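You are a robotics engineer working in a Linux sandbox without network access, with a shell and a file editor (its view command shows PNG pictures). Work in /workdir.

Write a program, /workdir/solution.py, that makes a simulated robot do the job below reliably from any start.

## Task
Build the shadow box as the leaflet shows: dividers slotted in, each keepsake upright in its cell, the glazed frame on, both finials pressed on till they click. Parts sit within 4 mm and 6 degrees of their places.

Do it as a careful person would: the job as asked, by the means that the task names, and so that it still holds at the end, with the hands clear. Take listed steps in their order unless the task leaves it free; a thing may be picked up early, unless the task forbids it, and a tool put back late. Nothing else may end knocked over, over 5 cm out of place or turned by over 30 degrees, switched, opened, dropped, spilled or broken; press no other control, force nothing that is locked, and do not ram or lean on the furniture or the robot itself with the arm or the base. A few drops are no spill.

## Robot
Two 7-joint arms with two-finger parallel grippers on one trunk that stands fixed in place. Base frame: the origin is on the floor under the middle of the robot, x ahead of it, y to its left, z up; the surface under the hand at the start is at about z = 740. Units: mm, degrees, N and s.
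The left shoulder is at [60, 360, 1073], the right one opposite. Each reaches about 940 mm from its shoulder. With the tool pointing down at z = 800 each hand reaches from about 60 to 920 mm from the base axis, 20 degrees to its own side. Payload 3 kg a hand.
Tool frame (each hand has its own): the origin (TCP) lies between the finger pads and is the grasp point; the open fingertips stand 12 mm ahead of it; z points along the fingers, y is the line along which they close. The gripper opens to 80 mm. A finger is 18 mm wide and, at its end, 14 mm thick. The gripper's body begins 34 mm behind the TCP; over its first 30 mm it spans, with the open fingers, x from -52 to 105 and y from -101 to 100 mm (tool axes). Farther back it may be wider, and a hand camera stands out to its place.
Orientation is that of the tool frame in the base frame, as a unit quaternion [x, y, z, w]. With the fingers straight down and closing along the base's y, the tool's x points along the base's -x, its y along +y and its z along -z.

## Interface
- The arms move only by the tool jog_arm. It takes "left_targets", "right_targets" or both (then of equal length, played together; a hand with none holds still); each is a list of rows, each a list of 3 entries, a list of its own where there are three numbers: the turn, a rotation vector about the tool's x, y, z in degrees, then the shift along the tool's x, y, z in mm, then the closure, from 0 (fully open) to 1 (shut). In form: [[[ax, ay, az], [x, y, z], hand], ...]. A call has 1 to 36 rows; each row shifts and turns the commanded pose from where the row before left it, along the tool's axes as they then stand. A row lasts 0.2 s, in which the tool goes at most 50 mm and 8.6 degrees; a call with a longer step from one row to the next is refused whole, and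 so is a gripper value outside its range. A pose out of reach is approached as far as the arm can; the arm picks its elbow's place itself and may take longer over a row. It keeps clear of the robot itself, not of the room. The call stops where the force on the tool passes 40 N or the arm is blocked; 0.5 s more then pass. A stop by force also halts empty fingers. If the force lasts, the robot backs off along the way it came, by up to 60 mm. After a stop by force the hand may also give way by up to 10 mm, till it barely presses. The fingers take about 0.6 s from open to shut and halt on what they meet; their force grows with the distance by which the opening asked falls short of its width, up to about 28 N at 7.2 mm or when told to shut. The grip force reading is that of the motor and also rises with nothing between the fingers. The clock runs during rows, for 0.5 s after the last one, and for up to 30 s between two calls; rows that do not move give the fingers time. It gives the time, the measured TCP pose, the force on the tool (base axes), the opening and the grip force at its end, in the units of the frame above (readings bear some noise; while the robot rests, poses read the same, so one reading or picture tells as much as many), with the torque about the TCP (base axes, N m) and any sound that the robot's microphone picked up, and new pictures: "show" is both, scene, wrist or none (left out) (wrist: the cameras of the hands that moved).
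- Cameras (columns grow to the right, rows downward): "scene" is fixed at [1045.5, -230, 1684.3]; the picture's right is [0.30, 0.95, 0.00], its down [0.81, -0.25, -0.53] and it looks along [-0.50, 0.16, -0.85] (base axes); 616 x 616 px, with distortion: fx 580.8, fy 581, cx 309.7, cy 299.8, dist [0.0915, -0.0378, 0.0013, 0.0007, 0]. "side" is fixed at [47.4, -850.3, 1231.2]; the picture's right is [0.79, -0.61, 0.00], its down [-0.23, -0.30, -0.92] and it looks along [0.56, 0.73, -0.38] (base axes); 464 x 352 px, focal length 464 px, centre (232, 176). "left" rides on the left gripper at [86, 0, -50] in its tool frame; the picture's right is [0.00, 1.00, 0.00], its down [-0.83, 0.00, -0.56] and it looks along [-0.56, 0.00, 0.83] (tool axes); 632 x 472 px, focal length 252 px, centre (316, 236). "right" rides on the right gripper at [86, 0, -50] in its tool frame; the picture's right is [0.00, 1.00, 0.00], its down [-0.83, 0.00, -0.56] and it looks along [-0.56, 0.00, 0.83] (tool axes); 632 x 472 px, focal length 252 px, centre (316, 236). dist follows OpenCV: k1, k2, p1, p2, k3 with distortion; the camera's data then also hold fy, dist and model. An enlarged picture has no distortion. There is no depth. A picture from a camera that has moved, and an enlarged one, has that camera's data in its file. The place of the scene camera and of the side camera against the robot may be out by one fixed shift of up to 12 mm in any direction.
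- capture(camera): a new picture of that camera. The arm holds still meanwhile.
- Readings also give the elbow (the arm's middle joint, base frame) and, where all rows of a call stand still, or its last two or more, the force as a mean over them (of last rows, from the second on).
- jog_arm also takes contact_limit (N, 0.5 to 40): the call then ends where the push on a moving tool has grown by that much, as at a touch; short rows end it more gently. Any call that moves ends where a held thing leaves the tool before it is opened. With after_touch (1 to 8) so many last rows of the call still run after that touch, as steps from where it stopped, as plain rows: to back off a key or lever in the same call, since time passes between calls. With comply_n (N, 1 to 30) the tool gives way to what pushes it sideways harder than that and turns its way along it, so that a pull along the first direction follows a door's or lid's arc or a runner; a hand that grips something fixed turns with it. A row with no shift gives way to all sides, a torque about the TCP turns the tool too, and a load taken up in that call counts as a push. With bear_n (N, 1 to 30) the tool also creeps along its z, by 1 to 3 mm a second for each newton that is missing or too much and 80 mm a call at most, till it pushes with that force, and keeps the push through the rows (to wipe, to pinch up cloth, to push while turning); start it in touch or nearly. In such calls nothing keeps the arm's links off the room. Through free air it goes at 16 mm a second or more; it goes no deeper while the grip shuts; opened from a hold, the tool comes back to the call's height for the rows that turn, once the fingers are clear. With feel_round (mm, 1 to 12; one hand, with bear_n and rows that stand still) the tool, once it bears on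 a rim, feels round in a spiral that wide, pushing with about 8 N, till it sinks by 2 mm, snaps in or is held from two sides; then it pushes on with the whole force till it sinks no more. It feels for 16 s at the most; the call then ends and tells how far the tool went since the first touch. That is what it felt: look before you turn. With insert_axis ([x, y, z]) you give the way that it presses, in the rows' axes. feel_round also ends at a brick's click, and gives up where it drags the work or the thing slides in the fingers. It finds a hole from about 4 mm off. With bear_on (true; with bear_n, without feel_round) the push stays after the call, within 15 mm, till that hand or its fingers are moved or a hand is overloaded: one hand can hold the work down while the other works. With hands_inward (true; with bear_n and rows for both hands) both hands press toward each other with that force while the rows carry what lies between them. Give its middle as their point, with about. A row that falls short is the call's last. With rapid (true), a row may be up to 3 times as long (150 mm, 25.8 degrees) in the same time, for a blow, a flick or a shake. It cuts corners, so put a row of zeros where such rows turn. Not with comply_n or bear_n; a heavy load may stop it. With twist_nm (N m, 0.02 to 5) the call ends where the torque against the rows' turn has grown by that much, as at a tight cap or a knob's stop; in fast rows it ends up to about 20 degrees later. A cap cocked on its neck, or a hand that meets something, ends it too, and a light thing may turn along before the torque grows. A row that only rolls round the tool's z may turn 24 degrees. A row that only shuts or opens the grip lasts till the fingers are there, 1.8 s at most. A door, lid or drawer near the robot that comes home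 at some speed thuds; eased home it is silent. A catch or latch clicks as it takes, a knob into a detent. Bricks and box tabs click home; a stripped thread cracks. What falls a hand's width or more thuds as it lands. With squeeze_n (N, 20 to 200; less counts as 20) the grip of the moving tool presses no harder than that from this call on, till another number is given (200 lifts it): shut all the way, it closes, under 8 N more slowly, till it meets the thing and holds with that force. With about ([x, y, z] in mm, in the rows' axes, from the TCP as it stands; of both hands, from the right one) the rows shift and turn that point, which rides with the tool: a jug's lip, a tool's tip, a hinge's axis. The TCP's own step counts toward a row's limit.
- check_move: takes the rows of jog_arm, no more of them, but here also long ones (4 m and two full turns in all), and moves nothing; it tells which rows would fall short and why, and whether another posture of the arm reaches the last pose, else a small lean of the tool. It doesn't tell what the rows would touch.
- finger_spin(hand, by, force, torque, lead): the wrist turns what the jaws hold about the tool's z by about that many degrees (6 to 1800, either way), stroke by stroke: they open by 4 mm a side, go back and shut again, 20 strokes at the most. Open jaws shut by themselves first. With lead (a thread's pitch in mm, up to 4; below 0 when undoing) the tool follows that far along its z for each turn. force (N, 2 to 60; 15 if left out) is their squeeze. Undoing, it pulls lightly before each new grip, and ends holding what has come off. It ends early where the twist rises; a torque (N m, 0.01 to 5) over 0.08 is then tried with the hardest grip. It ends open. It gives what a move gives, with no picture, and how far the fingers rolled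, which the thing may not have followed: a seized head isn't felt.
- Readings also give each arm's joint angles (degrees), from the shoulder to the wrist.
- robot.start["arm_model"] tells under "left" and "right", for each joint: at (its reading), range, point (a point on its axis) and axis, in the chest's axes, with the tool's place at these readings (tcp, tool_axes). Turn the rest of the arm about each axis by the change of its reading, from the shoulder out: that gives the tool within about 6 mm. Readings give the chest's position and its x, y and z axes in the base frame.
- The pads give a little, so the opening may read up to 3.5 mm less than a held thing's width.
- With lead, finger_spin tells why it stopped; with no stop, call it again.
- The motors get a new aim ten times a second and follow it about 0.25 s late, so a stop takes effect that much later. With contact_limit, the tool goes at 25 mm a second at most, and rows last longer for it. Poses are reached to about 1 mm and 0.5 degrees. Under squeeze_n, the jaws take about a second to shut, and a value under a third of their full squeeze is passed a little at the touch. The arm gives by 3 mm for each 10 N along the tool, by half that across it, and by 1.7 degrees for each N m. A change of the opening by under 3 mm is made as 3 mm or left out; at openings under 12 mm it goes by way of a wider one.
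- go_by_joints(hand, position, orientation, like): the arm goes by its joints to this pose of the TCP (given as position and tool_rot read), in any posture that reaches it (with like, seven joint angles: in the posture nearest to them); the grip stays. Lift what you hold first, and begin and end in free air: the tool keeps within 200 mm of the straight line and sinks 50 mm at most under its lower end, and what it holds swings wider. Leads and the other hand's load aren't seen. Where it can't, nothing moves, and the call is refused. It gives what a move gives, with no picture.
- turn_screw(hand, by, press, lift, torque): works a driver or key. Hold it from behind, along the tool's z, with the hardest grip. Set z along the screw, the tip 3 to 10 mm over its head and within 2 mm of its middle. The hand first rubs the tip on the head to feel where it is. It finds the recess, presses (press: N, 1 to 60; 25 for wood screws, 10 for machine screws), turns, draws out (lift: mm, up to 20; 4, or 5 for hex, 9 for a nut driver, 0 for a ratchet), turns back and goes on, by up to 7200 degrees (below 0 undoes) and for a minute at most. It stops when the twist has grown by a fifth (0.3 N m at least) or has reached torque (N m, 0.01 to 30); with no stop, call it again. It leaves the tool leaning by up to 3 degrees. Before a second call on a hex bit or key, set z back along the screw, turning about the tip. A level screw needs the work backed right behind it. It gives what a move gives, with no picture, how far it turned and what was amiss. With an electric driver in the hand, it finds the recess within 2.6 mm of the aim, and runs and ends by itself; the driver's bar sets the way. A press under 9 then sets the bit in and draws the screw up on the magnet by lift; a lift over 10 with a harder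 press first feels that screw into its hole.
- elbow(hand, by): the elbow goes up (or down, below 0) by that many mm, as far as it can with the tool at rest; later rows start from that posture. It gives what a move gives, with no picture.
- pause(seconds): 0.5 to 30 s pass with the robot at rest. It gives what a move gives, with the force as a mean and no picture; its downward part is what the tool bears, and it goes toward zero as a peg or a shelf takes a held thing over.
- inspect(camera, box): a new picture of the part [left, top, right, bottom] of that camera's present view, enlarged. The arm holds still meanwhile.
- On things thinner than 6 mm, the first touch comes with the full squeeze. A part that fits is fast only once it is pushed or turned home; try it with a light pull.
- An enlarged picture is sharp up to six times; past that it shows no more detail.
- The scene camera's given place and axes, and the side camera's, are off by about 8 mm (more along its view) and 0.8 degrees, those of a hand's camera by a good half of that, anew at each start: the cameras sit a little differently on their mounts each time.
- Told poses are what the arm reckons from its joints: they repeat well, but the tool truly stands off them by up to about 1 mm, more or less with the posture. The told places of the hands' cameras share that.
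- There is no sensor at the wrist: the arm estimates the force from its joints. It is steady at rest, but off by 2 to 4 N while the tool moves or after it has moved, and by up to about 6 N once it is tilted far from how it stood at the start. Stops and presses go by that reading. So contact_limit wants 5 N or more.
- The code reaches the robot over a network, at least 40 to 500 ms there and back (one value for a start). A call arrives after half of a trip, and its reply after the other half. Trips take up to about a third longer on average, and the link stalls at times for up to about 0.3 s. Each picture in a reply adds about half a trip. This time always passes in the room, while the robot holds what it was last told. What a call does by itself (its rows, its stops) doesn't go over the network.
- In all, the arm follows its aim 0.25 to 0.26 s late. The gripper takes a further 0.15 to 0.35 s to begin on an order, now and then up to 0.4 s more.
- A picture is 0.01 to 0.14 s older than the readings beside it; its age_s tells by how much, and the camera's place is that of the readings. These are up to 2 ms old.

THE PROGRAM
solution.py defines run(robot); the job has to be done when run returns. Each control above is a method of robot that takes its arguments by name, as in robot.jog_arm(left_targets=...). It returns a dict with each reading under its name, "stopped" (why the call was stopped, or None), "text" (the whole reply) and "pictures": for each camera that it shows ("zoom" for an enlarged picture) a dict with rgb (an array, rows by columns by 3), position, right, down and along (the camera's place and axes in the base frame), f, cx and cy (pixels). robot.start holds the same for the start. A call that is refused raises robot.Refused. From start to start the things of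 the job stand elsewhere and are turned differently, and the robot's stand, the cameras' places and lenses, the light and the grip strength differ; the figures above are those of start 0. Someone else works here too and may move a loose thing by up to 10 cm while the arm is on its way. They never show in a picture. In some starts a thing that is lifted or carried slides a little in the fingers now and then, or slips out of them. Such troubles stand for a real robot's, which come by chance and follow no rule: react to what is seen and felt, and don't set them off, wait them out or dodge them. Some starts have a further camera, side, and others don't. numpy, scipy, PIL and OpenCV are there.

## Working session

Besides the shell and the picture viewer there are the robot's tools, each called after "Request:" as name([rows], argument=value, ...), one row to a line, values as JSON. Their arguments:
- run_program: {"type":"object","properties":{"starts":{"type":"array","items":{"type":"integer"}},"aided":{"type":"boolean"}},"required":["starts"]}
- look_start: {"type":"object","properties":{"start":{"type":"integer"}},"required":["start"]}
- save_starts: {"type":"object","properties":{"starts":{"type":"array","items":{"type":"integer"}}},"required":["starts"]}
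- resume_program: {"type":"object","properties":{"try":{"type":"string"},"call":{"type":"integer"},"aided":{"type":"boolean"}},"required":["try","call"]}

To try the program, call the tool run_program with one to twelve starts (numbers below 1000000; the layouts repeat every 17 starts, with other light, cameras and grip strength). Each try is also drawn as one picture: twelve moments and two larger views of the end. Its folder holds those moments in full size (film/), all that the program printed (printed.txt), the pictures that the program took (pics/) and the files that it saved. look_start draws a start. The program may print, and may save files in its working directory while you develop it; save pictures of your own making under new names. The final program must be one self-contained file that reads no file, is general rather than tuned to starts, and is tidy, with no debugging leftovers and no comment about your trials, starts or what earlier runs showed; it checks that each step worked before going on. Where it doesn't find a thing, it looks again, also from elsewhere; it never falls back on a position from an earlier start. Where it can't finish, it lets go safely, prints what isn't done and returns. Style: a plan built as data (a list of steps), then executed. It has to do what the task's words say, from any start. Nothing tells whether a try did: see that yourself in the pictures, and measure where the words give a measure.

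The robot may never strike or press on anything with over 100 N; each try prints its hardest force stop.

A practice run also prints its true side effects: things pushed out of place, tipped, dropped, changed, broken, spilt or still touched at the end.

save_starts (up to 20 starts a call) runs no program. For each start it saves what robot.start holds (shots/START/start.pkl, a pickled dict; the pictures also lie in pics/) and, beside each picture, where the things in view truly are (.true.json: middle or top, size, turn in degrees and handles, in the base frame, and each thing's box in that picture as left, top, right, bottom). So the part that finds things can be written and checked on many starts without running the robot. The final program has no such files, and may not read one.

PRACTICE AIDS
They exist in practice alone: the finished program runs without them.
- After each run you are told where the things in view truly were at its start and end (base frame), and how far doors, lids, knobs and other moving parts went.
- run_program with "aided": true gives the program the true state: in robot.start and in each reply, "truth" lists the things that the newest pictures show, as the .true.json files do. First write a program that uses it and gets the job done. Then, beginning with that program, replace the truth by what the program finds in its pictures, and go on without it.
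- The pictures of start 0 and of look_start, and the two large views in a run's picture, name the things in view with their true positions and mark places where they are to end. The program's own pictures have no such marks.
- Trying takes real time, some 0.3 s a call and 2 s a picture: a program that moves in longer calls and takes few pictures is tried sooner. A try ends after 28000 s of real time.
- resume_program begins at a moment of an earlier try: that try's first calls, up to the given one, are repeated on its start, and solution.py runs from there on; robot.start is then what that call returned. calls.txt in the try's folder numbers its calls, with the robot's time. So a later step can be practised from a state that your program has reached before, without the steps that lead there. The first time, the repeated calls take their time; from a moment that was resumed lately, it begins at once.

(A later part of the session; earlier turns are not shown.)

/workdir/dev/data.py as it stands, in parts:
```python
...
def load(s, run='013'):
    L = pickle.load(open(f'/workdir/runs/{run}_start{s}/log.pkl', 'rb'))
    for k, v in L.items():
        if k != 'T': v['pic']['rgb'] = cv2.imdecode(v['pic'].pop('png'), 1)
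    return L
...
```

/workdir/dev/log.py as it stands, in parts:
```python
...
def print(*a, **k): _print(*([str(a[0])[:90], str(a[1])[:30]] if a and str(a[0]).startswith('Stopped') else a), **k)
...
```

```bash
cd /workdir && cat src/p9*
```

```text
# ---------------------------------------------------------------- building

ATTEMPTS = 12   # moves and checks that one step may take
AMENDMENTS = 4  # times that keepsakes are put right again
TOUCH = 7       # N at which a hand that feels its way stops
GIVE = 2.2      # by how much arm and pads yield before a thing slides
CATCHES = {LONG_DIVIDER: (28,), SHORT_DIVIDER: (28, 11.5)}      # heights over its seat at which it enters slots


class Builder(Surveyor):
    """Carries out the steps. Each action moves the work on by one stage and tells if it is done."""

    def __init__(self, robot):
        super().__init__(robot)
        self.todo, self.amendments = list(PLAN), 0

    def build(self):
        self.get_bearings()
        while self.todo:
            self.carry_out(self.todo[0])
            done = self.todo.pop(0)
            if any(step.action == 'lay_on' for step in (done, *self.todo[:1])):
                self.amend()

    def carry_out(self, step):
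        scene = self.scene
        goal = (scene.case.pose @ step.place).p
        free = [part for part in scene.parts if part.kind is step.kind and not part.place]
        thing = min(free, key=lambda part: np.linalg.norm(part.middle - goal) if part.pose else np.inf)
        reason, setbacks = 'it did not come to rest in its place', 0
        for attempt in range(ATTEMPTS):
            try:
                if attempt and not self.covered():
                    self.examine(scene.landmark)
                self.examine(thing, 40 * (setbacks % 3))
                if getattr(self, step.action)(thing, step.place):
                    if step in PLAN:
                        thing.pose, thing.place = scene.case.pose @ step.place, step.place
                    return
            except Setback as setback:
                reason, setbacks = str(setback), setbacks + 1
                self.let_go()
        raise Setback(reason)

    def amend(self):
        """Just before and after the frame goes on: add the steps that bring shifted keepsakes back."""
        scene, frame = self.scene, self.scene.frame
        self.examine(scene.landmark)
        cells = [(step, part) for step, part in zip(PLAN, scene.parts) if step.action == 'stand_in']
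        shifts = np.array([self.shift_of(part, scene.landmark.views) for _, part in cells])
        if frame.place:     # a small shift of them all is the frame's play on its pegs
            shifts -= np.clip(np.median(shifts, 0), -1.2, 1.2)
        strays = [cell for cell, shift in zip(cells, shifts) if np.linalg.norm(shift) > 3]
        if not strays or self.amendments == AMENDMENTS:
            return
        self.amendments += 1
        steps = [step for step, _ in strays]
        for _, part in strays:
            part.place = None
        if frame.place:
            frame.place, home = None, scene.case.pose.inverse @ frame.home
            steps = [Step('take_off', FRAME, *home.p.round(), home.yaw), *steps, PLAN[scene.parts.index(frame)]]
        self.todo[:0] = steps

    def covered(self):
        """Whether the case lies under a frame that is not yet known to be seated."""
        case, frame = self.scene.case, self.scene.frame
        return frame.pose and not frame.place and np.linalg.norm(frame.pose.p - case.pose.p) < 80

    # ------------------------------------------------------------ the leaflet's actions

    def slot_in(self, divider, place):
        """Being longer than the hollow, a divider stands on the floor only if it is in its slots."""
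        aside, above = self.misplacement(divider, place)
        if aside < 6 and above < 2.5:
            return True
        self.transfer(divider, place)
        return False

    def stand_in(self, keepsake, place):
        aside, above = self.misplacement(keepsake, place)
        standing = above < 3 and keepsake.pose.tilt < 12
        if standing and aside < 2.5:
            return True
        if standing and aside < 18 and not Planner(self.scene, keepsake).can_pick(self.arms):
            self.slide(keepsake, (self.scene.case.pose @ place).p)
        else:
            self.transfer(keepsake, place)
        return False

    def lay_on(self, frame, place):
        """Only with both pegs through its holes does the frame lie flat on the rim."""
        aside, above = self.misplacement(frame, place)
        if aside > 10 or above > 2.5:
            self.transfer(frame, place)
            return False
        goal = self.scene.case.pose @ place
        frame.place = place
        self.scene.update(frame, Pose.level(*frame.pose.p[:2], goal.p[2], wrapped(frame.pose.yaw, goal.yaw, 180)))
        return True

    def take_off(self, frame, place):
        if not self.covered():
            return True
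        self.transfer(frame, place)
        return False

    def press_on(self, finial, place):
        aside, above = self.misplacement(finial, place)
        if aside > 6 or above > 4:
            self.transfer(finial, place)
            return False
        if not finial.clicked:
            arm = self.touch_top(finial, (self.scene.case.pose @ place).p)
            clicks = arm.clicks
            for force in (20, 30):
                if arm.clicks == clicks:
                    arm.move(arm.aim, rest=10, bear_n=force)
            self.back_off(arm)
            finial.clicked, finial.presses = arm.clicks > clicks, finial.presses + 1
        if not finial.clicked and finial.presses == 3:
            print('A finial is on its peg and pressed hard, but no click was heard.')
            return True
        return finial.clicked

    def misplacement(self, thing, place):
        """By how much the thing is beside and above its place."""
        goal, kind = self.scene.case.pose @ place, thing.kind
        points = kind.hull if kind.solids else kind.middle[None]
        offsets = min(((thing.pose @ symmetry)(points) - goal(points) for symmetry in kind.turns),
                      key=np.linalg.norm)
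        return np.linalg.norm(offsets[:, :2], axis=1).max(), np.abs(offsets[:, 2]).max()

    # ------------------------------------------------------------ from one place to another

    def choose(self, transfers):
        """The first of these transfers whose whole way the arm can follow."""
        for transfer in transfers[:30]:
            arm = transfer.arm
            self.make_way_for(arm)
            there = self.way(arm, transfer.approach)
            if arm.can_follow([*there, transfer.pick, *self.way(arm, transfer.put, transfer.pick)]):
                return transfer
        return None

    def transfer(self, thing, place):
        """Bring the thing to its place, or else to a spot from where that can be done."""
        kind, planner, case = thing.kind, Planner(self.scene, thing), self.scene.case
        goal = case.pose @ place
        if thing.pose.tilt > 45:
            return self.set_aside(thing, planner, kind.turning_grips, range(0, 111, 10), thing.middle)
        drops = np.arange(0, 28, 2) if isinstance(kind, Round) else (0,)
        transfer = self.choose(planner.best(self.arms, kind.grips, [(0, goal @ t) for t in kind.turns], drops))
        if not transfer:
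            return self.set_aside(thing, planner, kind.grips, (0,), (goal.p[0] - 150, goal.p[1] / 2, MAT_Z))
        arm = transfer.arm
        in_case = case.pose.inverse @ transfer.put @ transfer.grip.pose.inverse
        if not self.covered():
            # The same hand, turned the same way, shares its errors between looking and placing.
            self.look_closely(self.scene.landmark, arm.attitude(transfer.put)[3], [arm])
        self.pick_up(thing, transfer)
        self.carry(arm, case.pose @ in_case)
        if kind is not FRAME:
            self.check_case(arm)
        clicks = arm.clicks
        self.set_down(arm, case.pose @ in_case, transfer.drop)
        thing.clicked = arm.clicks > clicks

    def set_aside(self, thing, planner, grips, tilts, near):
        """Set the thing on a free spot of the mat, as nearly upright as can be."""
        kind, goals = thing.kind, []
        for rank, spot in enumerate(self.scene.free_spots(thing, near)):
            for tilt in {side * tilt for tilt in tilts for side in SIDES}:
                for symmetry in kind.turns[::2]:
                    pose = symmetry @ Pose(R=turn(Y * tilt))
                    resting = spot - Z * pose(kind.points)[:, 2].min() - pose(kind.middle) * (1, 1, 0)
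                    goals.append((2 * rank + abs(tilt), pose.shifted(resting)))
        transfer = self.choose(planner.best(self.arms, grips, goals))
        if not transfer:
            raise Setback(f'no hand can get at the {kind.name}')
        goal = transfer.put @ transfer.grip.pose.inverse
        self.pick_up(thing, transfer)
        self.carry(transfer.arm, goal)
        self.set_down(transfer.arm, goal, 0)

    # ------------------------------------------------------------ taking

    def align(self, arm, goal):
        """Go to the goal, and again till the arm also reads that it is there."""
        for _ in range(4):
            error = arm.measured.inverse @ goal
            if np.linalg.norm(error(SPHERE * 50) - SPHERE * 50, axis=1).max() < 0.6:
                break
            if arm.aim is goal:
                arm.aim = arm.measured
            self.go(arm, goal, rest=3)
        arm.aim = goal

    @staticmethod
    def feel(arm, goal):
        """Go gently to the goal or till a touch; gives how far off the goal still is."""
        arm.move(goal, pace=3, contact_limit=TOUCH)
        return np.linalg.norm(arm.measured.p - goal.p)

    @staticmethod
    def back_off(arm):
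        arm.move(arm.aim.shifted(Z * 35), pace=10, rest=2)
        arm.aim = arm.measured

    def pick_up(self, thing, transfer):
        arm, pick, name = transfer.arm, transfer.pick, thing.kind.name
        arm.width = transfer.opening
        self.travel(arm, transfer.approach)
        self.align(arm, arm.aim)
        self.check_unmoved(thing, arm)
        if self.feel(arm, pick) > 3.5:
            raise Setback(f'the fingers met something on their way to the {name}')
        arm.grip(0)
        if abs(arm.opening - transfer.grip.width) > min(3.5, transfer.grip.width / 2):
            arm.grip(transfer.opening)
            raise Setback(f'the fingers missed the {name}')
        short = pick.inverse(arm.measured.p) * (1, 0, 1)
        thing.home = thing.home or thing.pose
        arm.load = Load(thing, (transfer.grip.pose @ Pose(short)).inverse, arm.measured, arm.opening)
        self.go(arm, arm.aim.shifted(Z * 20), pace=8)

    def check_unmoved(self, thing, arm):
        kind = thing.kind
        if isinstance(kind, Round):
            shift = self.shift_of(thing, [arm.look(thing.middle + SPHERE * 34)])
        else:
            pose, quality = fit_edges(kind, thing.pose, [arm.look()], 5, (2, 2, 0.01, 0.01, 0.01, 1))
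            shift = pose.p - thing.pose.p if quality > 0.2 else np.inf
        if np.linalg.norm(shift) > 4:
            raise Setback(f'the {kind.name} has been moved')

    # ------------------------------------------------------------ setting down

    def carry(self, arm, goal):
        """Bring the held thing high over this pose."""
        self.travel(arm, self.aloft(arm, goal @ arm.load.pose.inverse), pace=30, spin=6)
        self.check_hold(arm)

    @staticmethod
    def check_hold(arm):
        if not arm.holds():
            raise Setback(f'the {arm.load.thing.kind.name} slipped')

    def check_case(self, arm):
        landmark = self.scene.landmark
        pose, quality = fit_edges(landmark.kind, landmark.pose, [arm.look()], 5, (2, 2, 1, 0.01, 0.01, 0.7))
        if quality < 0.2 or np.linalg.norm(pose.p - landmark.pose.p) > 4:
            raise Setback('the case has been moved')

    def set_down(self, arm, goal, drop):
        """Lower the held thing to this pose and let go."""
        thing = arm.load.thing
        seated = self.lower(arm, goal @ arm.load.pose.inverse, drop)
        self.check_hold(arm)
        if not seated:
            raise Setback(f'the {thing.kind.name} would not go down')
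        self.release(arm, arm.opening + Planner.RELEASE)
        thing.pose = thing.pose.shifted(-Z * drop)

    def lower(self, arm, put, drop=0):
        """Lower the loaded hand to this pose, feeling for the way where it is stopped; tells if it got there."""
        kind = arm.load.thing.kind
        slack = 12 if isinstance(kind, Round) and kind is not FINIAL else 5
        arm.move(self.aloft(arm, put))
        self.align(arm, put.shifted(Z * {FRAME: 22, FINIAL: 11}.get(kind, 31 - drop)))
        for height in CATCHES.get(kind, ()):
            self.sway_past(arm, put.shifted(Z * height), 1.6)
        for sway in (1.6, 2.8):
            if self.feel(arm, put.shifted(-Z)) < slack:
                return True
            self.sway_past(arm, put.at_height(arm.measured.p[2]), sway)
        return self.feel(arm, put.shifted(-Z)) < slack

    @staticmethod
    def sway_past(arm, pose, sway):
        """Sink slowly past this pose, swaying every way, so that edges find their slots and holes their pegs."""
        strokes = [pose.shifted(turn(Z * 150 * count) @ X * sway + Z * up)
                   for count, up in enumerate(np.linspace(2.5, -2.5, 31))]
        arm.move(pose.shifted(Z * 2.5), *strokes, pose.shifted(-Z * 2.5), pace=sway, contact_limit=12)

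    def release(self, arm, opening):
        load, arm.load = arm.load, None
        load.thing.pose = arm.measured @ load.pose
        arm.grip(opening)
        self.back_off(arm)

    def let_go(self):
        """Put back what a hand still holds, and lift the hands clear."""
        for arm in self.arms:
            if arm.holds():
                arm.move(*self.way(arm, arm.load.origin)[:2], pace=30)
                self.lower(arm, arm.load.origin)
                self.release(arm, arm.opening + 8)
            elif arm.load:
                lost = arm.measured @ arm.load.pose
                arm.load.thing.pose, arm.load = Pose.level(*lost.p[:2], MAT_Z, lost.yaw), None
            arm.move(self.aloft(arm, arm.aim))

    # ------------------------------------------------------------ with shut fingers

    def touch_top(self, thing, foot):
        """Put shut fingers on top of a round thing whose foot is there; gives the arm."""
        thing.pose = Pose(foot)
        planner = Planner(self.scene, thing)
        grips = [Round.grip(thing.kind.height + 0.3 * abs(lean) + 1, 0, lean, 0, abs(lean)) for lean in (0, 12, -12)]
        transfer = self.choose(planner.best(self.arms, grips, [(0, thing.pose @ t) for t in thing.kind.turns]))
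        if not transfer:
            raise Setback(f'no hand can get at the {thing.kind.name}')
        arm = transfer.arm
        arm.width = 0
        self.travel(arm, transfer.put.shifted(Z * 6))
        self.align(arm, arm.aim)
        if not arm.move(arm.aim.shifted(-Z * 14), pace=1.5, contact_limit=5)['stopped']:
            raise Setback(f'the {thing.kind.name} was not felt')
        return arm

    def slide(self, thing, goal):
        """Slide a keepsake along the floor of its cell with a finger on its top."""
        arm = self.touch_top(thing, thing.pose.p)
        way = (goal - thing.pose.p) * (1, 1, 0)
        arm.move(arm.aim, arm.aim, arm.aim.shifted(way + unit(way) * GIVE), pace=1, rest=2, bear_n=6)
        thing.pose = Pose(goal)
        self.back_off(arm)


def run(robot):
    builder = Builder(robot)
    try:
        builder.build()
    except (Setback, robot.Refused) as trouble:
        print(f'Stopped: {trouble}. Not done:', '; '.join(map(str, builder.todo)))
    try:
        builder.let_go()
        for arm in builder.arms:
            builder.park(arm)
    except (Setback, robot.Refused) as trouble:
        print(f'The hands are not parked: {trouble}.')
```

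```bash
cd /workdir && cat dev/mk.py dev/elb.py dev/lg.sh dev/r.py dev/sub.py; ls; ls runs* 2>/dev/null | tail -20
```

```text
"""mk.py [final] | [run first last]: assemble solution.py"""
import sys, glob, pickle
s = ''.join(open(n).read() for n in sorted(glob.glob('/workdir/src/p*.py')))
if sys.argv[1:] != ['final']:
    d = open('/workdir/dev/log.py').read()
    if len(sys.argv) > 2:
        first = int(sys.argv[2]); states = pickle.load(open(f'/workdir/runs/{sys.argv[1]}/log.pkl', 'rb'))['states']; n, st = states[first]
        d = d.replace('#RESUME#', f'RESUME = {pickle.dumps((first, n, st))!r}; HOME = pickle.loads({pickle.dumps(states.get(13, (0, st))[1]['things'][15][0])!r}); LAST = {sys.argv[3] if len(sys.argv) > 3 else 99}'); print('resume at call', n)
    s += d
open('/workdir/solution.py', 'w').write(s); compile(s, 'solution.py', 'exec')
import pickle,glob,sys,numpy as np
for f in sorted(sum((glob.glob(f'runs/{a}*/log.pkl') for a in sys.argv[1:]),[])):
    J=pickle.load(open(f,'rb'))['joints']; out=[]
    for h,s in ((2,1),(3,-1)):
        e=np.array([j[h][2][1]*s for j in J]); i=e.argmax(); out.append(f'{e[i]:.0f}@{J[i][0]} tcp {np.round(J[i][h][0]).astype(int).tolist()} n>440: {(e>440).sum()}')
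    print(f[5:-8],*out,'elbow calls',sum(j[1]=='elbow' for j in J),'leant',open(f[:-3]+'txt').read().count('leant on'))
#!/bin/bash
# lg.sh run from to [width]
awk -F'[][]' -v a=$2 -v b=$3 '$2>=a && $2<=b' /workdir/runs/$1/log.txt | sed "s/{'contact_limit': 7}/CL/; s/true tilt/tt/; s/stopped in row [0-9]* ([a-z]* hand)//; s/TOUCH.*\"/TOUCH/" | tr -s ' ' | cut -c1-${4:-190}
"""replay helpers: views of a logged run"""
import sys, time, glob, pickle; sys.path.insert(0,'dev')
from data import sheet
exec(''.join(open(n).read() for n in sorted(glob.glob('src/p*.py'))))
np.set_printoptions(suppress=True,precision=1,linewidth=200)
class A:
    def load_hulls(s): return s._load
KINDS={k.name:k for k in (MAT,RACK,CASE,FRAME,LONG_DIVIDER,SHORT_DIVIDER,*[s.kind for s in PLAN])}
_KEY = {'ink bottle': 'bottle', 'watch face': 'watch', 'cotton reel': 'reel', 'china knob': 'knob', 'glazed frame': 'frame', 'long divider': 'teal', 'short divider': 'yellow'}
class Run:
    def __init__(s,name):
        s.name=name; s.L=pickle.load(open(glob.glob(f'runs/{name}*/log.pkl')[0] if '_' not in name else f'runs/{name}/log.pkl','rb')); s.end=s.L['end']; s.rec={v['n']:v for v in s.L['views']}; s.fits=s.L['fits']
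        s.arms={}
        for h,(p,R,wb) in s.end['arms'].items(): a=s.arms[h]=A(); a.mount=Pose(p,R); a.white_balance=wb; a.name=h
    def view(s,n):
        v=s.rec[n]; a=s.arms[v['hand']]; a.measured=Pose(*v['tool']); a.opening=v['opening']; a._load=v['load']
        p=dict(v['pic']); p['rgb']=cv2.imdecode(p['png'],1); return View(p,a)
    def scene(s,fit=None):
        sc=Scene(); sc.mat=Pose(*s.end['mat'])
        if fit and 'known' in fit:
            pool=[sc.case,sc.rack,*sc.parts]
            for n,p,R in fit['known']:
                t=[t for t in pool if t.kind.name==n and t.pose is None][0]; t.pose=Pose(p,R)
        return sc
    def truth(s,n,kind,pose):
        ts=[t for t in s.rec[n]['truth'] or [] if _KEY.get(kind.name,kind.name) in t['name']]
        m=pose(kind.middle if kind is not CASE else (0,9.5,26.5))
        if not ts: return None,None
        t=min(ts,key=lambda t:np.linalg.norm(m-t['centre'])); return m-t['centre'],t
def draw(p,pose):
    v=p.view; px=np.dstack(np.meshgrid(*[np.arange(p.SIZE)]*2))/p.zoom+p.origin
    im=np.nan_to_num(v.sample(v.rgb,px)); lab=p.labels(pose).astype(np.float32)
    e=(lab!=np.roll(lab,1,0))|(lab!=np.roll(lab,1,1)); im[e]=(255,255,0); im[~p.seen]*=.5
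    return im
def sub(f,a,b,n=1):
    f='/workdir/'+f; s=open(f).read(); assert s.count(a)>=1,(f,a); open(f,'w').write(s.replace(a,b) if n==0 else s.replace(a,b,n))
def between(f,a,b,new):
    """replace from the start of a up to the start of b (None: end of file)"""
    f='/workdir/'+f; s=open(f).read(); i=s.index(a); j=s.index(b,i+1) if b else len(s); open(f,'w').write(s[:i]+new+s[j:])
dev
pics
runs
shots
solution.py
src
start0
truth_all.txt
view
025_start136
025_start137
025_start138
025_start139
025_start140
025_start141
025_start142
025_start143
025_start144
025_start147
025_start149
025_start150
026_start150
027_start150
028_start150
029_start150
030_start150
031_start150
032_start150
033_start150
```

```bash
cd /workdir && cat src/p3* src/p4* src/p5*
```

```text
# ---------------------------------------------------------------- pictures


def ramp(values, zero, one):
    return np.clip((values - zero) / (one - zero), 0, 1)


def fill_hull(image, pixels, value):
    hull = cv2.convexHull(np.clip(pixels * 16, -1e6, 1e6).round().astype(np.int32))
    cv2.fillConvexPoly(image, hull, value, shift=4)


class View:
    """A picture of a hand's camera, together with where that hand stood."""

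    def __init__(self, picture, arm):
        self.arm, self.tool, self.opening, self.load = arm, arm.measured, arm.opening, arm.load_hulls()
        u, _, v = np.linalg.svd(np.stack([picture[k] for k in ('right', 'down', 'along')], 1))
        self.told = Pose(picture['position'], u @ v)
        self.f = picture['f']
        self.centre = np.array([picture['cx'], picture['cy']]) - 0.5
        self.raw = cv2.GaussianBlur(picture['rgb'].astype(np.float32), (0, 0), 0.7)
        self.size = np.array(self.raw.shape[1::-1])

    @property
    def camera(self):
        return self.told @ self.arm.mount

    @property
    def rgb(self):
        return self.raw * self.arm.white_balance

    def project(self, points, camera=None):
        seen = (camera or self.camera).inverse(points)
        return seen[..., :2] / np.maximum(seen[..., 2:], 1.0) * self.f + self.centre

    def sample(self, image, pixels):
        """The image's values at these pixels; NaN outside it."""
        rows = pixels.reshape(len(pixels), -1, 2).astype(np.float32)
        values = cv2.remap(image.astype(np.float32), rows, None, cv2.INTER_LINEAR, borderValue=(np.nan,) * 4)
        return values.reshape(pixels.shape[:-1] + image.shape[2:])

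    def clear_of(self, hulls=()):
        """1 where neither the gripper nor one of these convex bodies is in the way, else NaN."""
        clear = np.ones(self.raw.shape[:2], np.float32)
        inner = self.opening / 2 - 1
        fingers = [[*corners((-10, 10), (side * inner, side * (inner + 17)), (-6, 13)),
                    *corners((-13, 13), (side * (inner + 8), side * (inner + 52)), (-36,))]
                   for side in (-1, 1)]
        palm = corners((-52, 24), (-101, 101), (-34, -40))
        for hull in [*map(self.tool, fingers), self.tool(palm), *self.load, *hulls]:
            if self.camera.inverse(hull)[:, 2].max() > 1:
                fill_hull(clear, self.project(hull), np.nan)
        return clear

    def colours(self, distance):
        """Each pixel's chroma (two numbers) and log2 brightness against the 40 mm or so round it."""
        rgb = self.rgb
        top = rgb.max(2)
        shrink = min(1.0, distance / self.f / 4)
        small = cv2.resize(np.minimum(top, 255), None, fx=shrink, fy=shrink, interpolation=cv2.INTER_AREA)
        around = cv2.resize(cv2.medianBlur(small.astype(np.uint8), 21).astype(np.float32), tuple(self.size))
        hue = np.radians(cv2.cvtColor(rgb, cv2.COLOR_RGB2HSV)[..., 0])
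        chroma = (top - rgb.min(2)) / (top + 8)
        return np.dstack([chroma * np.cos(hue), chroma * np.sin(hue), np.log2((top + 4) / (around + 4))])


# ---------------------------------------------------------------- straight-edged things


def box_edges(kind, eye):
    """The edges that bound a box and its hollow as seen from `eye`: (start, end, outward)."""
    edges = []
    for shape, sense in ((kind.outside, 1), (kind.inside, -1)):
        if not shape:
            continue
        half, low, high = np.array([*shape[:2], 0]), shape[2], shape[3]
        facing = {(axis, side): eye[axis] * side > half[axis] for axis in (0, 1) for side in SIDES}
        for (axis, side), faces_eye in facing.items():
            out, along = np.eye(3)[axis] * side, np.eye(3)[1 - axis] * half * 0.87
            middle = out * half + Z * (low if faces_eye == (sense > 0) else high)
            edges.append((middle - along, middle + along, out * sense))
        for x, y in itertools.product(SIDES, SIDES):
            if sense > 0 and high - low > 20 and facing[0, x] != facing[1, y]:
                corner = half * (x, y, 0)
                edges.append((corner + Z * (low + 3), corner + Z * (high - 3), np.array([x, y, 0])))
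    return edges


class EdgePoints:
    """Points of a model's edges, each with the pixel where a view shows that edge."""

    def __init__(self, view, kind, pose, reach):
        edges = box_edges(kind, pose.inverse(view.camera.p))
        start, end, outward = (np.array(part)[:, None] for part in zip(*edges))
        points = start + (end - start) * np.linspace(0, 1, 30)[:, None]
        pixels = view.project(pose(points))
        along = view.project(pose(points + (end - start) * 1e-3)) - pixels
        normals = along[..., ::-1] * (-1, 1) / (np.linalg.norm(along, axis=2, keepdims=True) + 1e-9)
        normals *= np.sign(((view.project(pose(points + outward)) - pixels) * normals).sum(2))[..., None]
        scale = view.f / np.linalg.norm(pose(points) - view.camera.p, axis=2)
        steps = np.linspace(-1, 1, 41) * np.maximum(reach * scale, 2.5)[..., None]
        rays = pixels[:, :, None] + normals[:, :, None] * steps[..., None]
        width = np.maximum(steps[..., 1:2, None] - steps[..., :1, None], 0.75) * normals[:, :, None]
        image = view.rgb * view.clear_of()[..., None]
        before, after = view.sample(image, rays - width), view.sample(image, rays + width)
        change = np.nan_to_num(before - after)
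        fall = change @ kind.tint if reach > 2 else np.linalg.norm(change, axis=3) / 1.7
        light = np.nan_to_num(before + after).mean(3) / 2
        contrast = fall / (light + 25)
        votes = uniform_filter1d(np.minimum(contrast, 0.6), 9 if reach > 2 else 3, axis=1)
        best = np.clip(votes.argmax(2), 1, 39)[..., None]
        near = np.abs(np.arange(41) - best) * (steps[..., 1:2] - steps[..., :1]) <= 1.6
        weights = (np.maximum(fall, 0) * light) ** 2 * near + 1e-9
        offsets = (weights * steps).sum(2) / weights.sum(2)
        self.visible = np.isfinite(view.sample(image, pixels)[..., 0])
        found = self.visible & (np.take_along_axis(contrast, best, 2)[..., 0] > 0.025)
        self.view, self.points, self.normals = view, points[found], normals[found]
        self.pixels = (pixels + normals * offsets[..., None])[found]
        self.scale = scale[found]

    def errors(self, pose, camera=None):
        """By how many mm each point misses its edge."""
        gap = self.view.project(pose(self.points), camera) - self.pixels
        return (gap * self.normals).sum(1) / self.scale


def least_squares(errors, start, leeway, tolerance):
    """Robust Gauss-Newton; `leeway` is how far each number is expected to lie from zero."""
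    x, leeway = np.array(start, float), np.array(leeway, float)
    for _ in range(5):
        r = errors(x)
        J = np.stack([(errors(x + step) - r) / 1e-3 for step in np.eye(len(x)) * 1e-3], 1)
        weighted = J.T / (1 + (r / tolerance) ** 2) ** 2 / 8
        x -= np.linalg.solve(weighted @ J + np.diag(leeway ** -2), weighted @ r + x / leeway ** 2)
    return x


def narrowing(reach):
    return [r for r in (36, 22, 14, 9, 5, 3) if r <= reach] + [1.8, 1.2, 1.2]


def agreement(found, errors):
    """The share of the visible edge points that lie where the model has them."""
    return (np.abs(errors) < 0.6).sum() / max(sum(f.visible.sum() for f in found), 30)


def best_fit(fits):
    return max(fits, key=lambda fit: fit[1])


def fit_edges(kind, pose, views, reach, leeway=(20, 20, 0.01, 0.01, 0.01, 10)):
    """The pose near this one that lays the kind's edges on those in the views, and how well."""
    change = np.zeros(6)
    for span in narrowing(reach):
        found = [EdgePoints(view, kind, pose.nudged(change), span) for view in views]

        def errors(x):
            return np.concatenate([f.errors(pose.nudged(x)) for f in found])

        change = least_squares(errors, change, leeway, span / 2.5)
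    return pose.nudged(change), agreement(found, errors(change))


def calibrate(arm, case, views):
    """From views of the empty case: its pose, how well that fits, and the camera's seat on the hand."""
    case, x = case.at_height(MAT_Z), np.zeros(12)
    leeway = [4, 4, 8, 0.5, 0.5, 0.5, 30, 30, 0.5, 0.01, 0.01, 10]
    for span in [36, *narrowing(36)]:
        arm.mount = Pose().nudged(x[:6])
        found = [EdgePoints(view, CASE, case.nudged(x[6:]), span) for view in views]

        def errors(y):
            return np.concatenate([f.errors(case.nudged(y[6:]), f.view.told.nudged(y[:6])) for f in found])

        x = least_squares(errors, x, leeway, span / 2.5)
    return case.nudged(x[6:]), agreement(found, errors(x)), Pose().nudged(x[:6])


# ---------------------------------------------------------------- round things


class Patch:
    """The part of a view round a thing, with each pixel's odds for each of its paints."""

    SIZE = 140
    LOW, BIN, BINS = np.array([-1, -1, -3]), np.array([0.025, 0.025, 0.12]), (80, 80, 42)

    def __init__(self, view, kind, pose, reach, hulls):
        middle = pose(kind.middle)
        distance = np.linalg.norm(middle - view.camera.p)
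        outline = view.project(middle + (kind.radius + reach + 6) * SPHERE)
        self.origin, self.zoom = outline.min(0), self.SIZE / np.ptp(outline, axis=0)
        pixels = np.dstack(np.meshgrid(*[np.arange(self.SIZE)] * 2)) / self.zoom + self.origin
        colours = view.sample(view.colours(distance) * view.clear_of(hulls)[..., None], pixels)
        self.seen, self.colours = np.isfinite(colours[..., 0]), np.nan_to_num(colours)
        bins = np.clip((self.colours - self.LOW) / self.BIN, 0, np.array(self.BINS) - 1).astype(int)
        self.bins = np.ravel_multi_index(np.moveaxis(bins, 2, 0), self.BINS)
        steps = [np.linalg.norm(np.diff(colours * (3, 3, 1), axis=axis), axis=2) for axis in (0, 1)]
        steps = [np.nan_to_num(step) for step in steps]
        self.edges = [60 * np.clip(step - gaussian_filter(step, 3), 0, 0.1) for step in steps]
        self.view, self.camera, self.kind = view, view.camera, kind
        self.per_mm = self.SIZE / (2 * (kind.radius + reach + 6))
        self.learn(pose, reach)

    def labels(self, pose):
        """For each pixel, the number of the layer of the thing that it would show, else 0."""
        image = np.zeros((self.SIZE, self.SIZE), np.uint8)
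        eye_height = (self.camera.p - pose.p) @ pose.R[:, 2]
        for number in np.argsort(-np.abs(self.kind.layer_heights - eye_height)):
            pixels = self.view.project(pose(self.kind.rings[number]), self.camera)
            fill_hull(image, (pixels - self.origin) * self.zoom, int(number) + 1)
        return image

    def density(self, where):
        counts = np.bincount(self.bins[where & self.seen], minlength=math.prod(self.BINS))
        smooth = gaussian_filter(counts.reshape(self.BINS).astype(np.float32), 1.0, truncate=3)
        return smooth.ravel()[self.bins] / (counts.sum() + 30) / self.BIN.prod()

    def learn(self, pose, doubt):
        """Learn the colours round the thing and, once its pose is in little doubt, on it."""
        labels = self.labels(pose)
        away = cv2.distanceTransform((labels == 0).astype(np.uint8), cv2.DIST_L2, 3) / self.per_mm
        ground = self.density((away > doubt) & (away < doubt + 8)) + 0.3
        odds = [np.zeros(labels.shape)]
        for number, (paint, _) in enumerate(self.kind.layers, 1):
            density = paint.density(self.colours)
            if doubt < 2:
                core = cv2.erode((labels == number).astype(np.uint8), np.ones((5, 5))) > 0
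                density = 0.3 * density + 0.7 * self.density(core)
            odds.append(np.clip(np.log((density + 0.3) / ground), -3, 3) * self.seen)
        self.odds = np.stack(odds).astype(np.float32)

    def evidence(self, pose):
        """The summed log odds, by area in mm^2, for the thing being at this pose."""
        labels = self.labels(pose)
        outline = sum(edge[np.diff(labels, axis=axis) != 0].sum() for axis, edge in enumerate(self.edges))
        return (np.take_along_axis(self.odds, labels[None], 0).sum() + outline) / self.per_mm ** 2

    def likeness(self, pose):
        """The mean log odds where the thing would show; 0 if too little of it is in view."""
        labels = self.labels(pose)
        shown = max(((labels > 0) & self.seen).sum(), 0.5 * (self.kind.radius * self.per_mm) ** 2)
        return np.take_along_axis(self.odds, labels[None], 0).sum() / shown


def evidence(patches, pose):
    return sum(patch.evidence(pose) for patch in patches)


def climb(patches, pose, steps):
    """The best pose nearby; `steps` are first steps along x, y, z and about two axes, 0 for none."""
    steps, kind = np.array(steps, float), patches[0].kind
    free = np.diag(steps)[steps > 0]

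    def moved(x):
        change = x @ free
        R = pose.R @ turn([*change[3:], 0])
        return Pose(pose(kind.middle) + change[:3] - R @ kind.middle, R)

    simplex = np.vstack([np.zeros(len(free)), np.eye(len(free))])
    best = minimize(lambda x: -evidence(patches, moved(x)), simplex[0], method='Nelder-Mead',
                    options={'initial_simplex': simplex, 'xatol': 0.04, 'fatol': np.inf, 'maxfev': 260})
    return moved(best.x)


def fit_round(patches, pose, reach):
    """The pose of a round thing near this one, whichever way up it lies; upright in case of doubt."""
    kind = patches[0].kind

    def merit(guess):
        total = evidence(patches, guess)
        return total - 0.08 * abs(total) * (guess.tilt > 60)

    pose = climb(patches, pose, (reach / 2, reach / 2, 2, 0, 0))
    overturned = [-Z, *(turn(axis * tilt) @ Z for axis in CIRCLE[::3] for tilt in (70, 115))]
    for doubt in (1.5, 0.75):
        middle = pose(kind.middle)
        guesses = sorted((kind.lying(middle, axis) for axis in overturned), key=merit)[-3:]
        guesses += [pose, kind.lying(middle, Z)]
        pose = max((climb(patches, guess, (1.5, 1.5, 1.5, 15, 15)) for guess in guesses), key=merit)
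        for patch in patches:
            patch.learn(pose, doubt)
    return climb(patches, pose, (0.6, 0.6, 0.6, 4, 4))


# ---------------------------------------------------------------- searching the table


class Map:
    """Views laid onto a horizontal grid, to look for shapes by their true size and colour."""

    def __init__(self, views, low, high, step, hulls=()):
        self.step, self.views = step, views
        axes = [np.arange(a, b, step) for a, b in zip(low[:2], high[:2])]
        self.xy = np.stack(np.meshgrid(*axes, indexing='ij'), -1)
        self.colours = [view.colours(130) * view.clear_of(hulls)[..., None] for view in views]

    def at(self, heights):
        return np.dstack([self.xy, np.broadcast_to(heights, self.xy.shape[:2])])

    def layers(self, paint, *heights):
        """For each view, how well each cell shows the paint at all these heights; NaN if unseen."""
        layers = []
        for view, colours in zip(self.views, self.colours):
            match, layer = paint.match(colours), 1.0
            for z in heights:
                points = self.at(z)
                steep = np.linalg.norm(points - view.camera.p, axis=2) < 1.9 * (view.camera.p[2] - z)
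                layer = layer * np.where(steep, view.sample(match, view.project(points)), np.nan)
            layers.append(layer)
        return np.array(layers, np.float32)

    def stencil(self, radius, yaw=0.0):
        """The coordinates, in axes turned by yaw, of the cells round a point."""
        span = np.arange(-math.ceil(radius / self.step), math.ceil(radius / self.step) + 1) * self.step
        return np.stack(np.meshgrid(span, span, indexing='ij'), -1) @ turn(Z * yaw)[:2, :2]

    @staticmethod
    def means(layers, *shapes):
        """For each shape, the layers' mean under it at each cell."""
        count = np.isfinite(layers).sum(0)
        both = np.dstack([np.nansum(layers, 0) / np.maximum(count, 1), count > 0]).astype(np.float32)
        for shape in shapes:
            sums = cv2.filter2D(both, -1, shape / np.float32(shape.sum()), borderType=cv2.BORDER_CONSTANT)
            yield sums[..., 0] / np.maximum(sums[..., 1], 0.8)

    def peaks(self, score, count):
        for _ in range(count):
            cell = np.unravel_index(score.argmax(), score.shape)
            yield cell
            score = np.where(np.linalg.norm(self.xy - self.xy[cell], axis=2) < 25, -1, score)

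    def seek_round(self, kind, ground):
        """The likeliest places of a round thing, as (score, pose), given the ground's height at each cell."""
        scores = []
        for paint, radius, height in kind.marks:
            cells = self.stencil(radius + 16)
            distance = np.linalg.norm(cells, axis=2)
            ring = (distance > radius + 5) & (distance < radius + 16)
            sectors = (ring & (cells @ way[:2] > 0.87 * distance) for way in CIRCLE[::3])
            on, *beside = self.means(self.layers(paint, ground + height), distance <= radius, *sectors)
            scores.append(on - np.sort(beside, 0)[-3:].mean(0))
        score = (scores[0] + np.mean(scores, 0)) / 2
        return [(score[cell], Pose((*self.xy[cell], ground[cell]))) for cell in self.peaks(score, 10)]

    def seek_box(self, kind, base, yaws=range(0, 180, 3)):
        """The likeliest places of a box, as (score, pose); a box looks the same turned half round."""
        heights = (10, 24) if kind.grips is DIVIDER_GRIPS else (kind.height,)
        layers = self.layers(kind.paint, *(base + height for height in heights))
        band = kind.half[0] - kind.inside[0] if kind.inside else np.inf
        scores = []
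        for yaw in yaws:
            along, across = np.moveaxis(kind.half - np.abs(self.stencil(np.hypot(*kind.half) + 20, yaw)), 2, 0)
            depth = np.minimum(along, across)
            flanks = [(np.abs(along + 10) < 5) & (across >= 0), (np.abs(across + 10) < 5) & (along >= 0),
                      np.abs(depth - band - 22) < 8]
            on, *beside = self.means(layers, (depth >= 0) & (depth <= band), *(f for f in flanks if f.any()))
            scores.append(on - np.max(beside, 0))
        score, best = np.max(scores, 0), np.argmax(scores, 0)
        return [(score[cell], Pose.level(*self.xy[cell], base, yaws[best[cell]])) for cell in self.peaks(score, 3)]
```

```bash
cd /workdir && cat dev/log.py; python - <<'E'
import pickle,numpy as np
J=pickle.load(open('runs/033_start150/log.pkl','rb'))['joints']
print(len(J)); print(J[0])
E
```

```text
# ================================================================ DEV ONLY
import pickle, time, traceback, functools
np.set_printoptions(suppress=True, precision=1, linewidth=200)
_J = []; _F = None; _T = {}; _N = [0, 0.0]; _V = []; _SUM = []
def _log(*a): print(f'[{_N[0]}]', *a, file=_F, flush=True)
def _P(p): return 'None' if p is None else f'{p.p} yaw {p.yaw:.1f} tilt {p.tilt:.1f}'
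class _Robot:
    def __init__(s, r): s._r = r; s.start = r.start; s.Refused = r.Refused; s._note(r.start)
    def _note(s, r):
        if r.get('truth'):
            _T['now'] = r['truth']
    def __getattr__(s, n):
        def f(**k):
            r = getattr(s._r, n)(**k); _N[0] += 1; s._note(r)
            extra = [l.replace('the force on the tool changed by as much as was asked; the commanded pose now lies on the ', 'TOUCH ')[:300] for l in r['text'].split('\n') if not l.startswith(('left_', 'right_', 'chest', 'time_s', 'stops so')) and 'joints allow' not in l and l.strip()]
            if n in ('jog_arm', 'elbow'): _J.append((_N[0], n, *[(r[h + '_position'], r[h + '_tool_rot'], r[h + '_elbow'], r[h + '_joint angles']) for h in ('left', 'right')]))
            if n == 'elbow': _log('      elbow', k, _J[-2][2 + (k['hand'] == 'right')][2], r[k['hand'] + '_elbow'], extra)
            if any('leant' in e for e in extra) and 'LEANT' not in _SUM: _SUM.append('LEANT')
            if n == 'jog_arm':
                h = 'left' if 'left_targets' in k else 'right'; o = {a: b for a, b in k.items() if 'targets' not in a}
                if extra or o: _log('      jog', h, o, r[h + '_position'], 'F', r[h + '_ft_force'], 'w', r[h + '_gripper_width'], extra)
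            elif n == 'check_move' and any('short' in x for x in r): _log('      check', r['text'][:160].replace('\n', ' '))
            return r
        return f
_KEY = {'ink bottle': 'bottle', 'watch face': 'watch', 'cotton reel': 'reel', 'china knob': 'knob', 'glazed frame': 'frame', 'long divider': 'teal', 'short divider': 'yellow'}
def _truth(kind, pose):
    ts = [t for t in _T.get('now', []) if _KEY.get(kind.name, kind.name) in t['name']]
    if not ts or pose is None: return ''
    m = pose(kind.middle if kind is not CASE else (0, 9.5, 26.5)); t = min(ts, key=lambda t: np.linalg.norm(m - t['centre']))
    return f"ERR {m - t['centre']} true tilt {t['tilt']} yaw {t['yaw']}"
def _wrap(owner, name, after=None, before=None):
    old = owner[name] if isinstance(owner, dict) else getattr(owner, name)
    def new(*a, **k):
        if before: before(*a, **k)
        r = old(*a, **k)
        if after: after(r, *a, **k)
        return r
    if isinstance(owner, dict): owner[name] = new
    else: setattr(owner, name, new)
def _vinit(r, v, picture, arm):
    p = dict(picture); p['png'] = cv2.imencode('.png', p.pop('rgb'))[1]; v.n = _N[0]
    v.rec = dict(pic=p, n=_N[0], hand=arm.name, tool=(v.tool.p, v.tool.R), opening=v.opening, load=v.load, truth=_T.get('now')); _V.append(v.rec)
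_wrap(View, '__init__', _vinit)
_wrap(Setback, '__init__', lambda r, s, *a: (_log('  SETBACK', *a), _SUM.append(f'{_N[0]}:' + str(a[0]).replace('the ', '')[:40])))
_wrap(globals(), 'calibrate', lambda r, arm, *a: _log('  calibrate', arm.name, _P(r[0]), f'q {r[1]:.2f}', r[2].p))
_FITS = []
def _fe(r, kind, pose, views, reach, *a):
    _log('    edges', kind.name, [v.n for v in views], 'shift', r[0].p - pose.p, f'{r[0].yaw - pose.yaw:.2f} tilt {r[0].tilt:.1f} q {r[1]:.2f}', _truth(kind, r[0]))
    _FITS.append(dict(kind=kind.name, start=(pose.p, pose.R), end=(r[0].p, r[0].R), views=[v.n for v in views], reach=reach))
_wrap(globals(), 'fit_edges', _fe)
def _fr(r, patches, pose, reach):
    kind = patches[0].kind
    _log('    round', kind.name, [p.view.n for p in patches], 'shift', r(kind.middle) - pose(kind.middle), f'tilt {r.tilt:.0f} like', np.array([p.likeness(r) for p in patches]), _truth(kind, r))
    _FITS.append(dict(kind=kind.name, start=(pose.p, pose.R), end=(r.p, r.R), views=[p.view.n for p in patches], reach=reach, known=[(t.kind.name, t.pose.p, t.pose.R) for t in _T['b'].scene.known()]))
_wrap(globals(), 'fit_round', _fr)
_wrap(Surveyor, '__init__', lambda r, s, *a: _T.__setitem__('b', s))
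_wrap(Surveyor, 'assign', lambda r, s, t, *a: _log('  assign', t.kind.name, r, _P(t.pose)))
_wrap(Builder, 'slide', before=lambda s, t, g: (_log('  SLIDE', t.kind.name, g - t.pose.p), _SUM.append(f'{_N[0]}:slide')))
_wrap(Builder, 'set_aside', before=lambda s, t, *a: (_log('  ASIDE', t.kind.name), _SUM.append(f'{_N[0]}:aside {t.kind.name}')))
_wrap(Surveyor, 'examine', lambda r, s, t, *a, **k: _log('  examined', t.kind.name, _P(t.pose), _truth(t.kind, t.pose)))
_wrap(Builder, 'misplacement', lambda r, s, t, p: _log('  misplacement', np.array(r)))
def _state(s):
    return dict(arms={a.name: (a.mount.p, a.mount.R, a.white_balance) for a in s.arms}, mat=s.scene.mat and (s.scene.mat.p, s.scene.mat.R),
                things=[[q and (q.p, q.R) for q in (t.pose, t.place)] for t in (s.scene.case, s.scene.rack, *s.scene.parts)])
_STATES = {}
def _step(s, step):
    i = PLAN.index(step) if step in PLAN else 13; _log('STEP', i, step)
    if i in _STATES: _SUM.append(f'{_N[0]}:redo {step.kind.name[:6]}')
    _STATES.setdefault(i, (_N[0], _state(s)))
_wrap(Surveyor, 'shift_of', lambda r, s, t, v: _log('    shift_of', t.kind.name, r[:2] if r[2] < 9 else 'UNSEEN'))
_wrap(Surveyor, 'settle', lambda r, s, k, ps, p: _log('    settle', len(ps), _P(r), 'up ratio', round(evidence(ps, r) / evidence(ps, climb(ps, k.lying(p(k.middle), Z), (1, 1, 1, 0, 0))), 3)))
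_wrap(Builder, 'carry_out', before=_step)
_wrap(Builder, 'pick_up', lambda r, s, t, tr: _log('  picked', f'w {tr.arm.opening}', 'short', tr.arm.load.pose.inverse.p - tr.grip.pose.p),
      lambda s, t, tr: _log('  transfer', tr.arm.name, f'cost {tr.cost:.1f} open {tr.opening} drop {tr.drop}', 'grip', tr.grip.pose.p, 'pick', tr.pick.p, tr.arm.attitude(tr.pick), 'put', tr.put.p, tr.arm.attitude(tr.put)))
_wrap(Builder, 'align', lambda r, s, arm, g: _log('    align', arm.measured.p - g.p, (arm.attitude(arm.measured) - arm.attitude(g)).round(2).tolist(), 'aim', arm.aim.p - g.p))
def _final(rb):
    b = _T['b']; T = rb.capture(camera='scene')['truth']; c = [t for t in T if 'case' in t['name']]
    if not c or not b.scene.case.pose: return _SUM.insert(0, 'NO CASE SEEN')
    c = c[0]; C = Pose.level(*c['centre'][:2], 748, wrapped(c['yaw'], b.scene.case.pose.yaw, 180)) @ Pose((0, -9.5, 0)); out = []
    for st in PLAN:
        g = (C @ st.place)(st.kind.middle); ts = [t for t in T if _KEY.get(st.kind.name, st.kind.name) in t['name']]
        if not ts: out.append(st.kind.name[:6] + '?'); continue
        t = min(ts, key=lambda t: np.linalg.norm(g - t['centre'])); e = t['centre'] - g
        _log('FINAL', st.kind.name, e, t['tilt'])
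        if 2.5 < np.linalg.norm(e) < 60 or (t['tilt'] > 3 and np.linalg.norm(e) < 60): out.append(f"{st.kind.name[:6]}{e}t{t['tilt']}")
    _SUM.insert(0, 'FINAL ' + ' '.join(out))
_run = run
_print = print
def print(*a, **k): _print(*([str(a[0])[:90], str(a[1])[:30]] if a and str(a[0]).startswith('Stopped') else a), **k)
RESUME = None
#RESUME#
def run(robot):
    global _F, PLAN
    _F = open('log.txt', 'w'); t0 = time.time(); _T['now'] = None; _T.pop('now')
    if RESUME:
        first, n, st = pickle.loads(RESUME); _N[0] = n
        def bearings(s):
            for a in s.arms: a.mount = Pose(*st['arms'][a.name][:2]); a.white_balance = st['arms'][a.name][2]
            s.scene.mat = Pose(*st['mat'])
            for t, (p, q) in zip((s.scene.case, s.scene.rack, *s.scene.parts), st['things']): t.pose, t.place = p and Pose(*p), q and Pose(*q)
            s.todo = PLAN[first:LAST + 1]; s.scene.frame.home = Pose(*HOME) if HOME else None
            if 'HOOK' in globals(): HOOK(s)
        Surveyor.get_bearings = bearings
    try:
        rb = _Robot(robot)
        if RESUME: rb.start = dict(robot.pause(seconds=0.5), pictures={h: robot.capture(camera=h)['pictures'][h] for h in ('left', 'right')})
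        _run(rb)
        if 'now' in _T: _final(rb)
    except Exception: _log(traceback.format_exc()); print(traceback.format_exc()[-600:])
    finally:
        pickle.dump(dict(views=_V, joints=_J, fits=_FITS, states=_STATES, end=_state(_T['b'])), open('log.pkl', 'wb'))
        print(f'{time.time() - t0:.0f}s cpu {time.process_time():.0f}s n {_N[0]}', '; '.join(_SUM)[:330])
310
(673, 'jog_arm', ([430.7, 400.6, 1000.1], [0.0, 1.0, -0.001, -0.002], [22.9, 218.9, 1365.0], [128.7, 34.9, -134.4, 154.3, 29.7, 55.7, -29.2]), ([572.4, -320.3, 950.2], [-0.001, 1.0, 0.0, -0.003], [164.9, -353.0, 1382.0], [2.1, 4.1, 2.4, 132.9, -0.2, 43.2, 4.5]))
```

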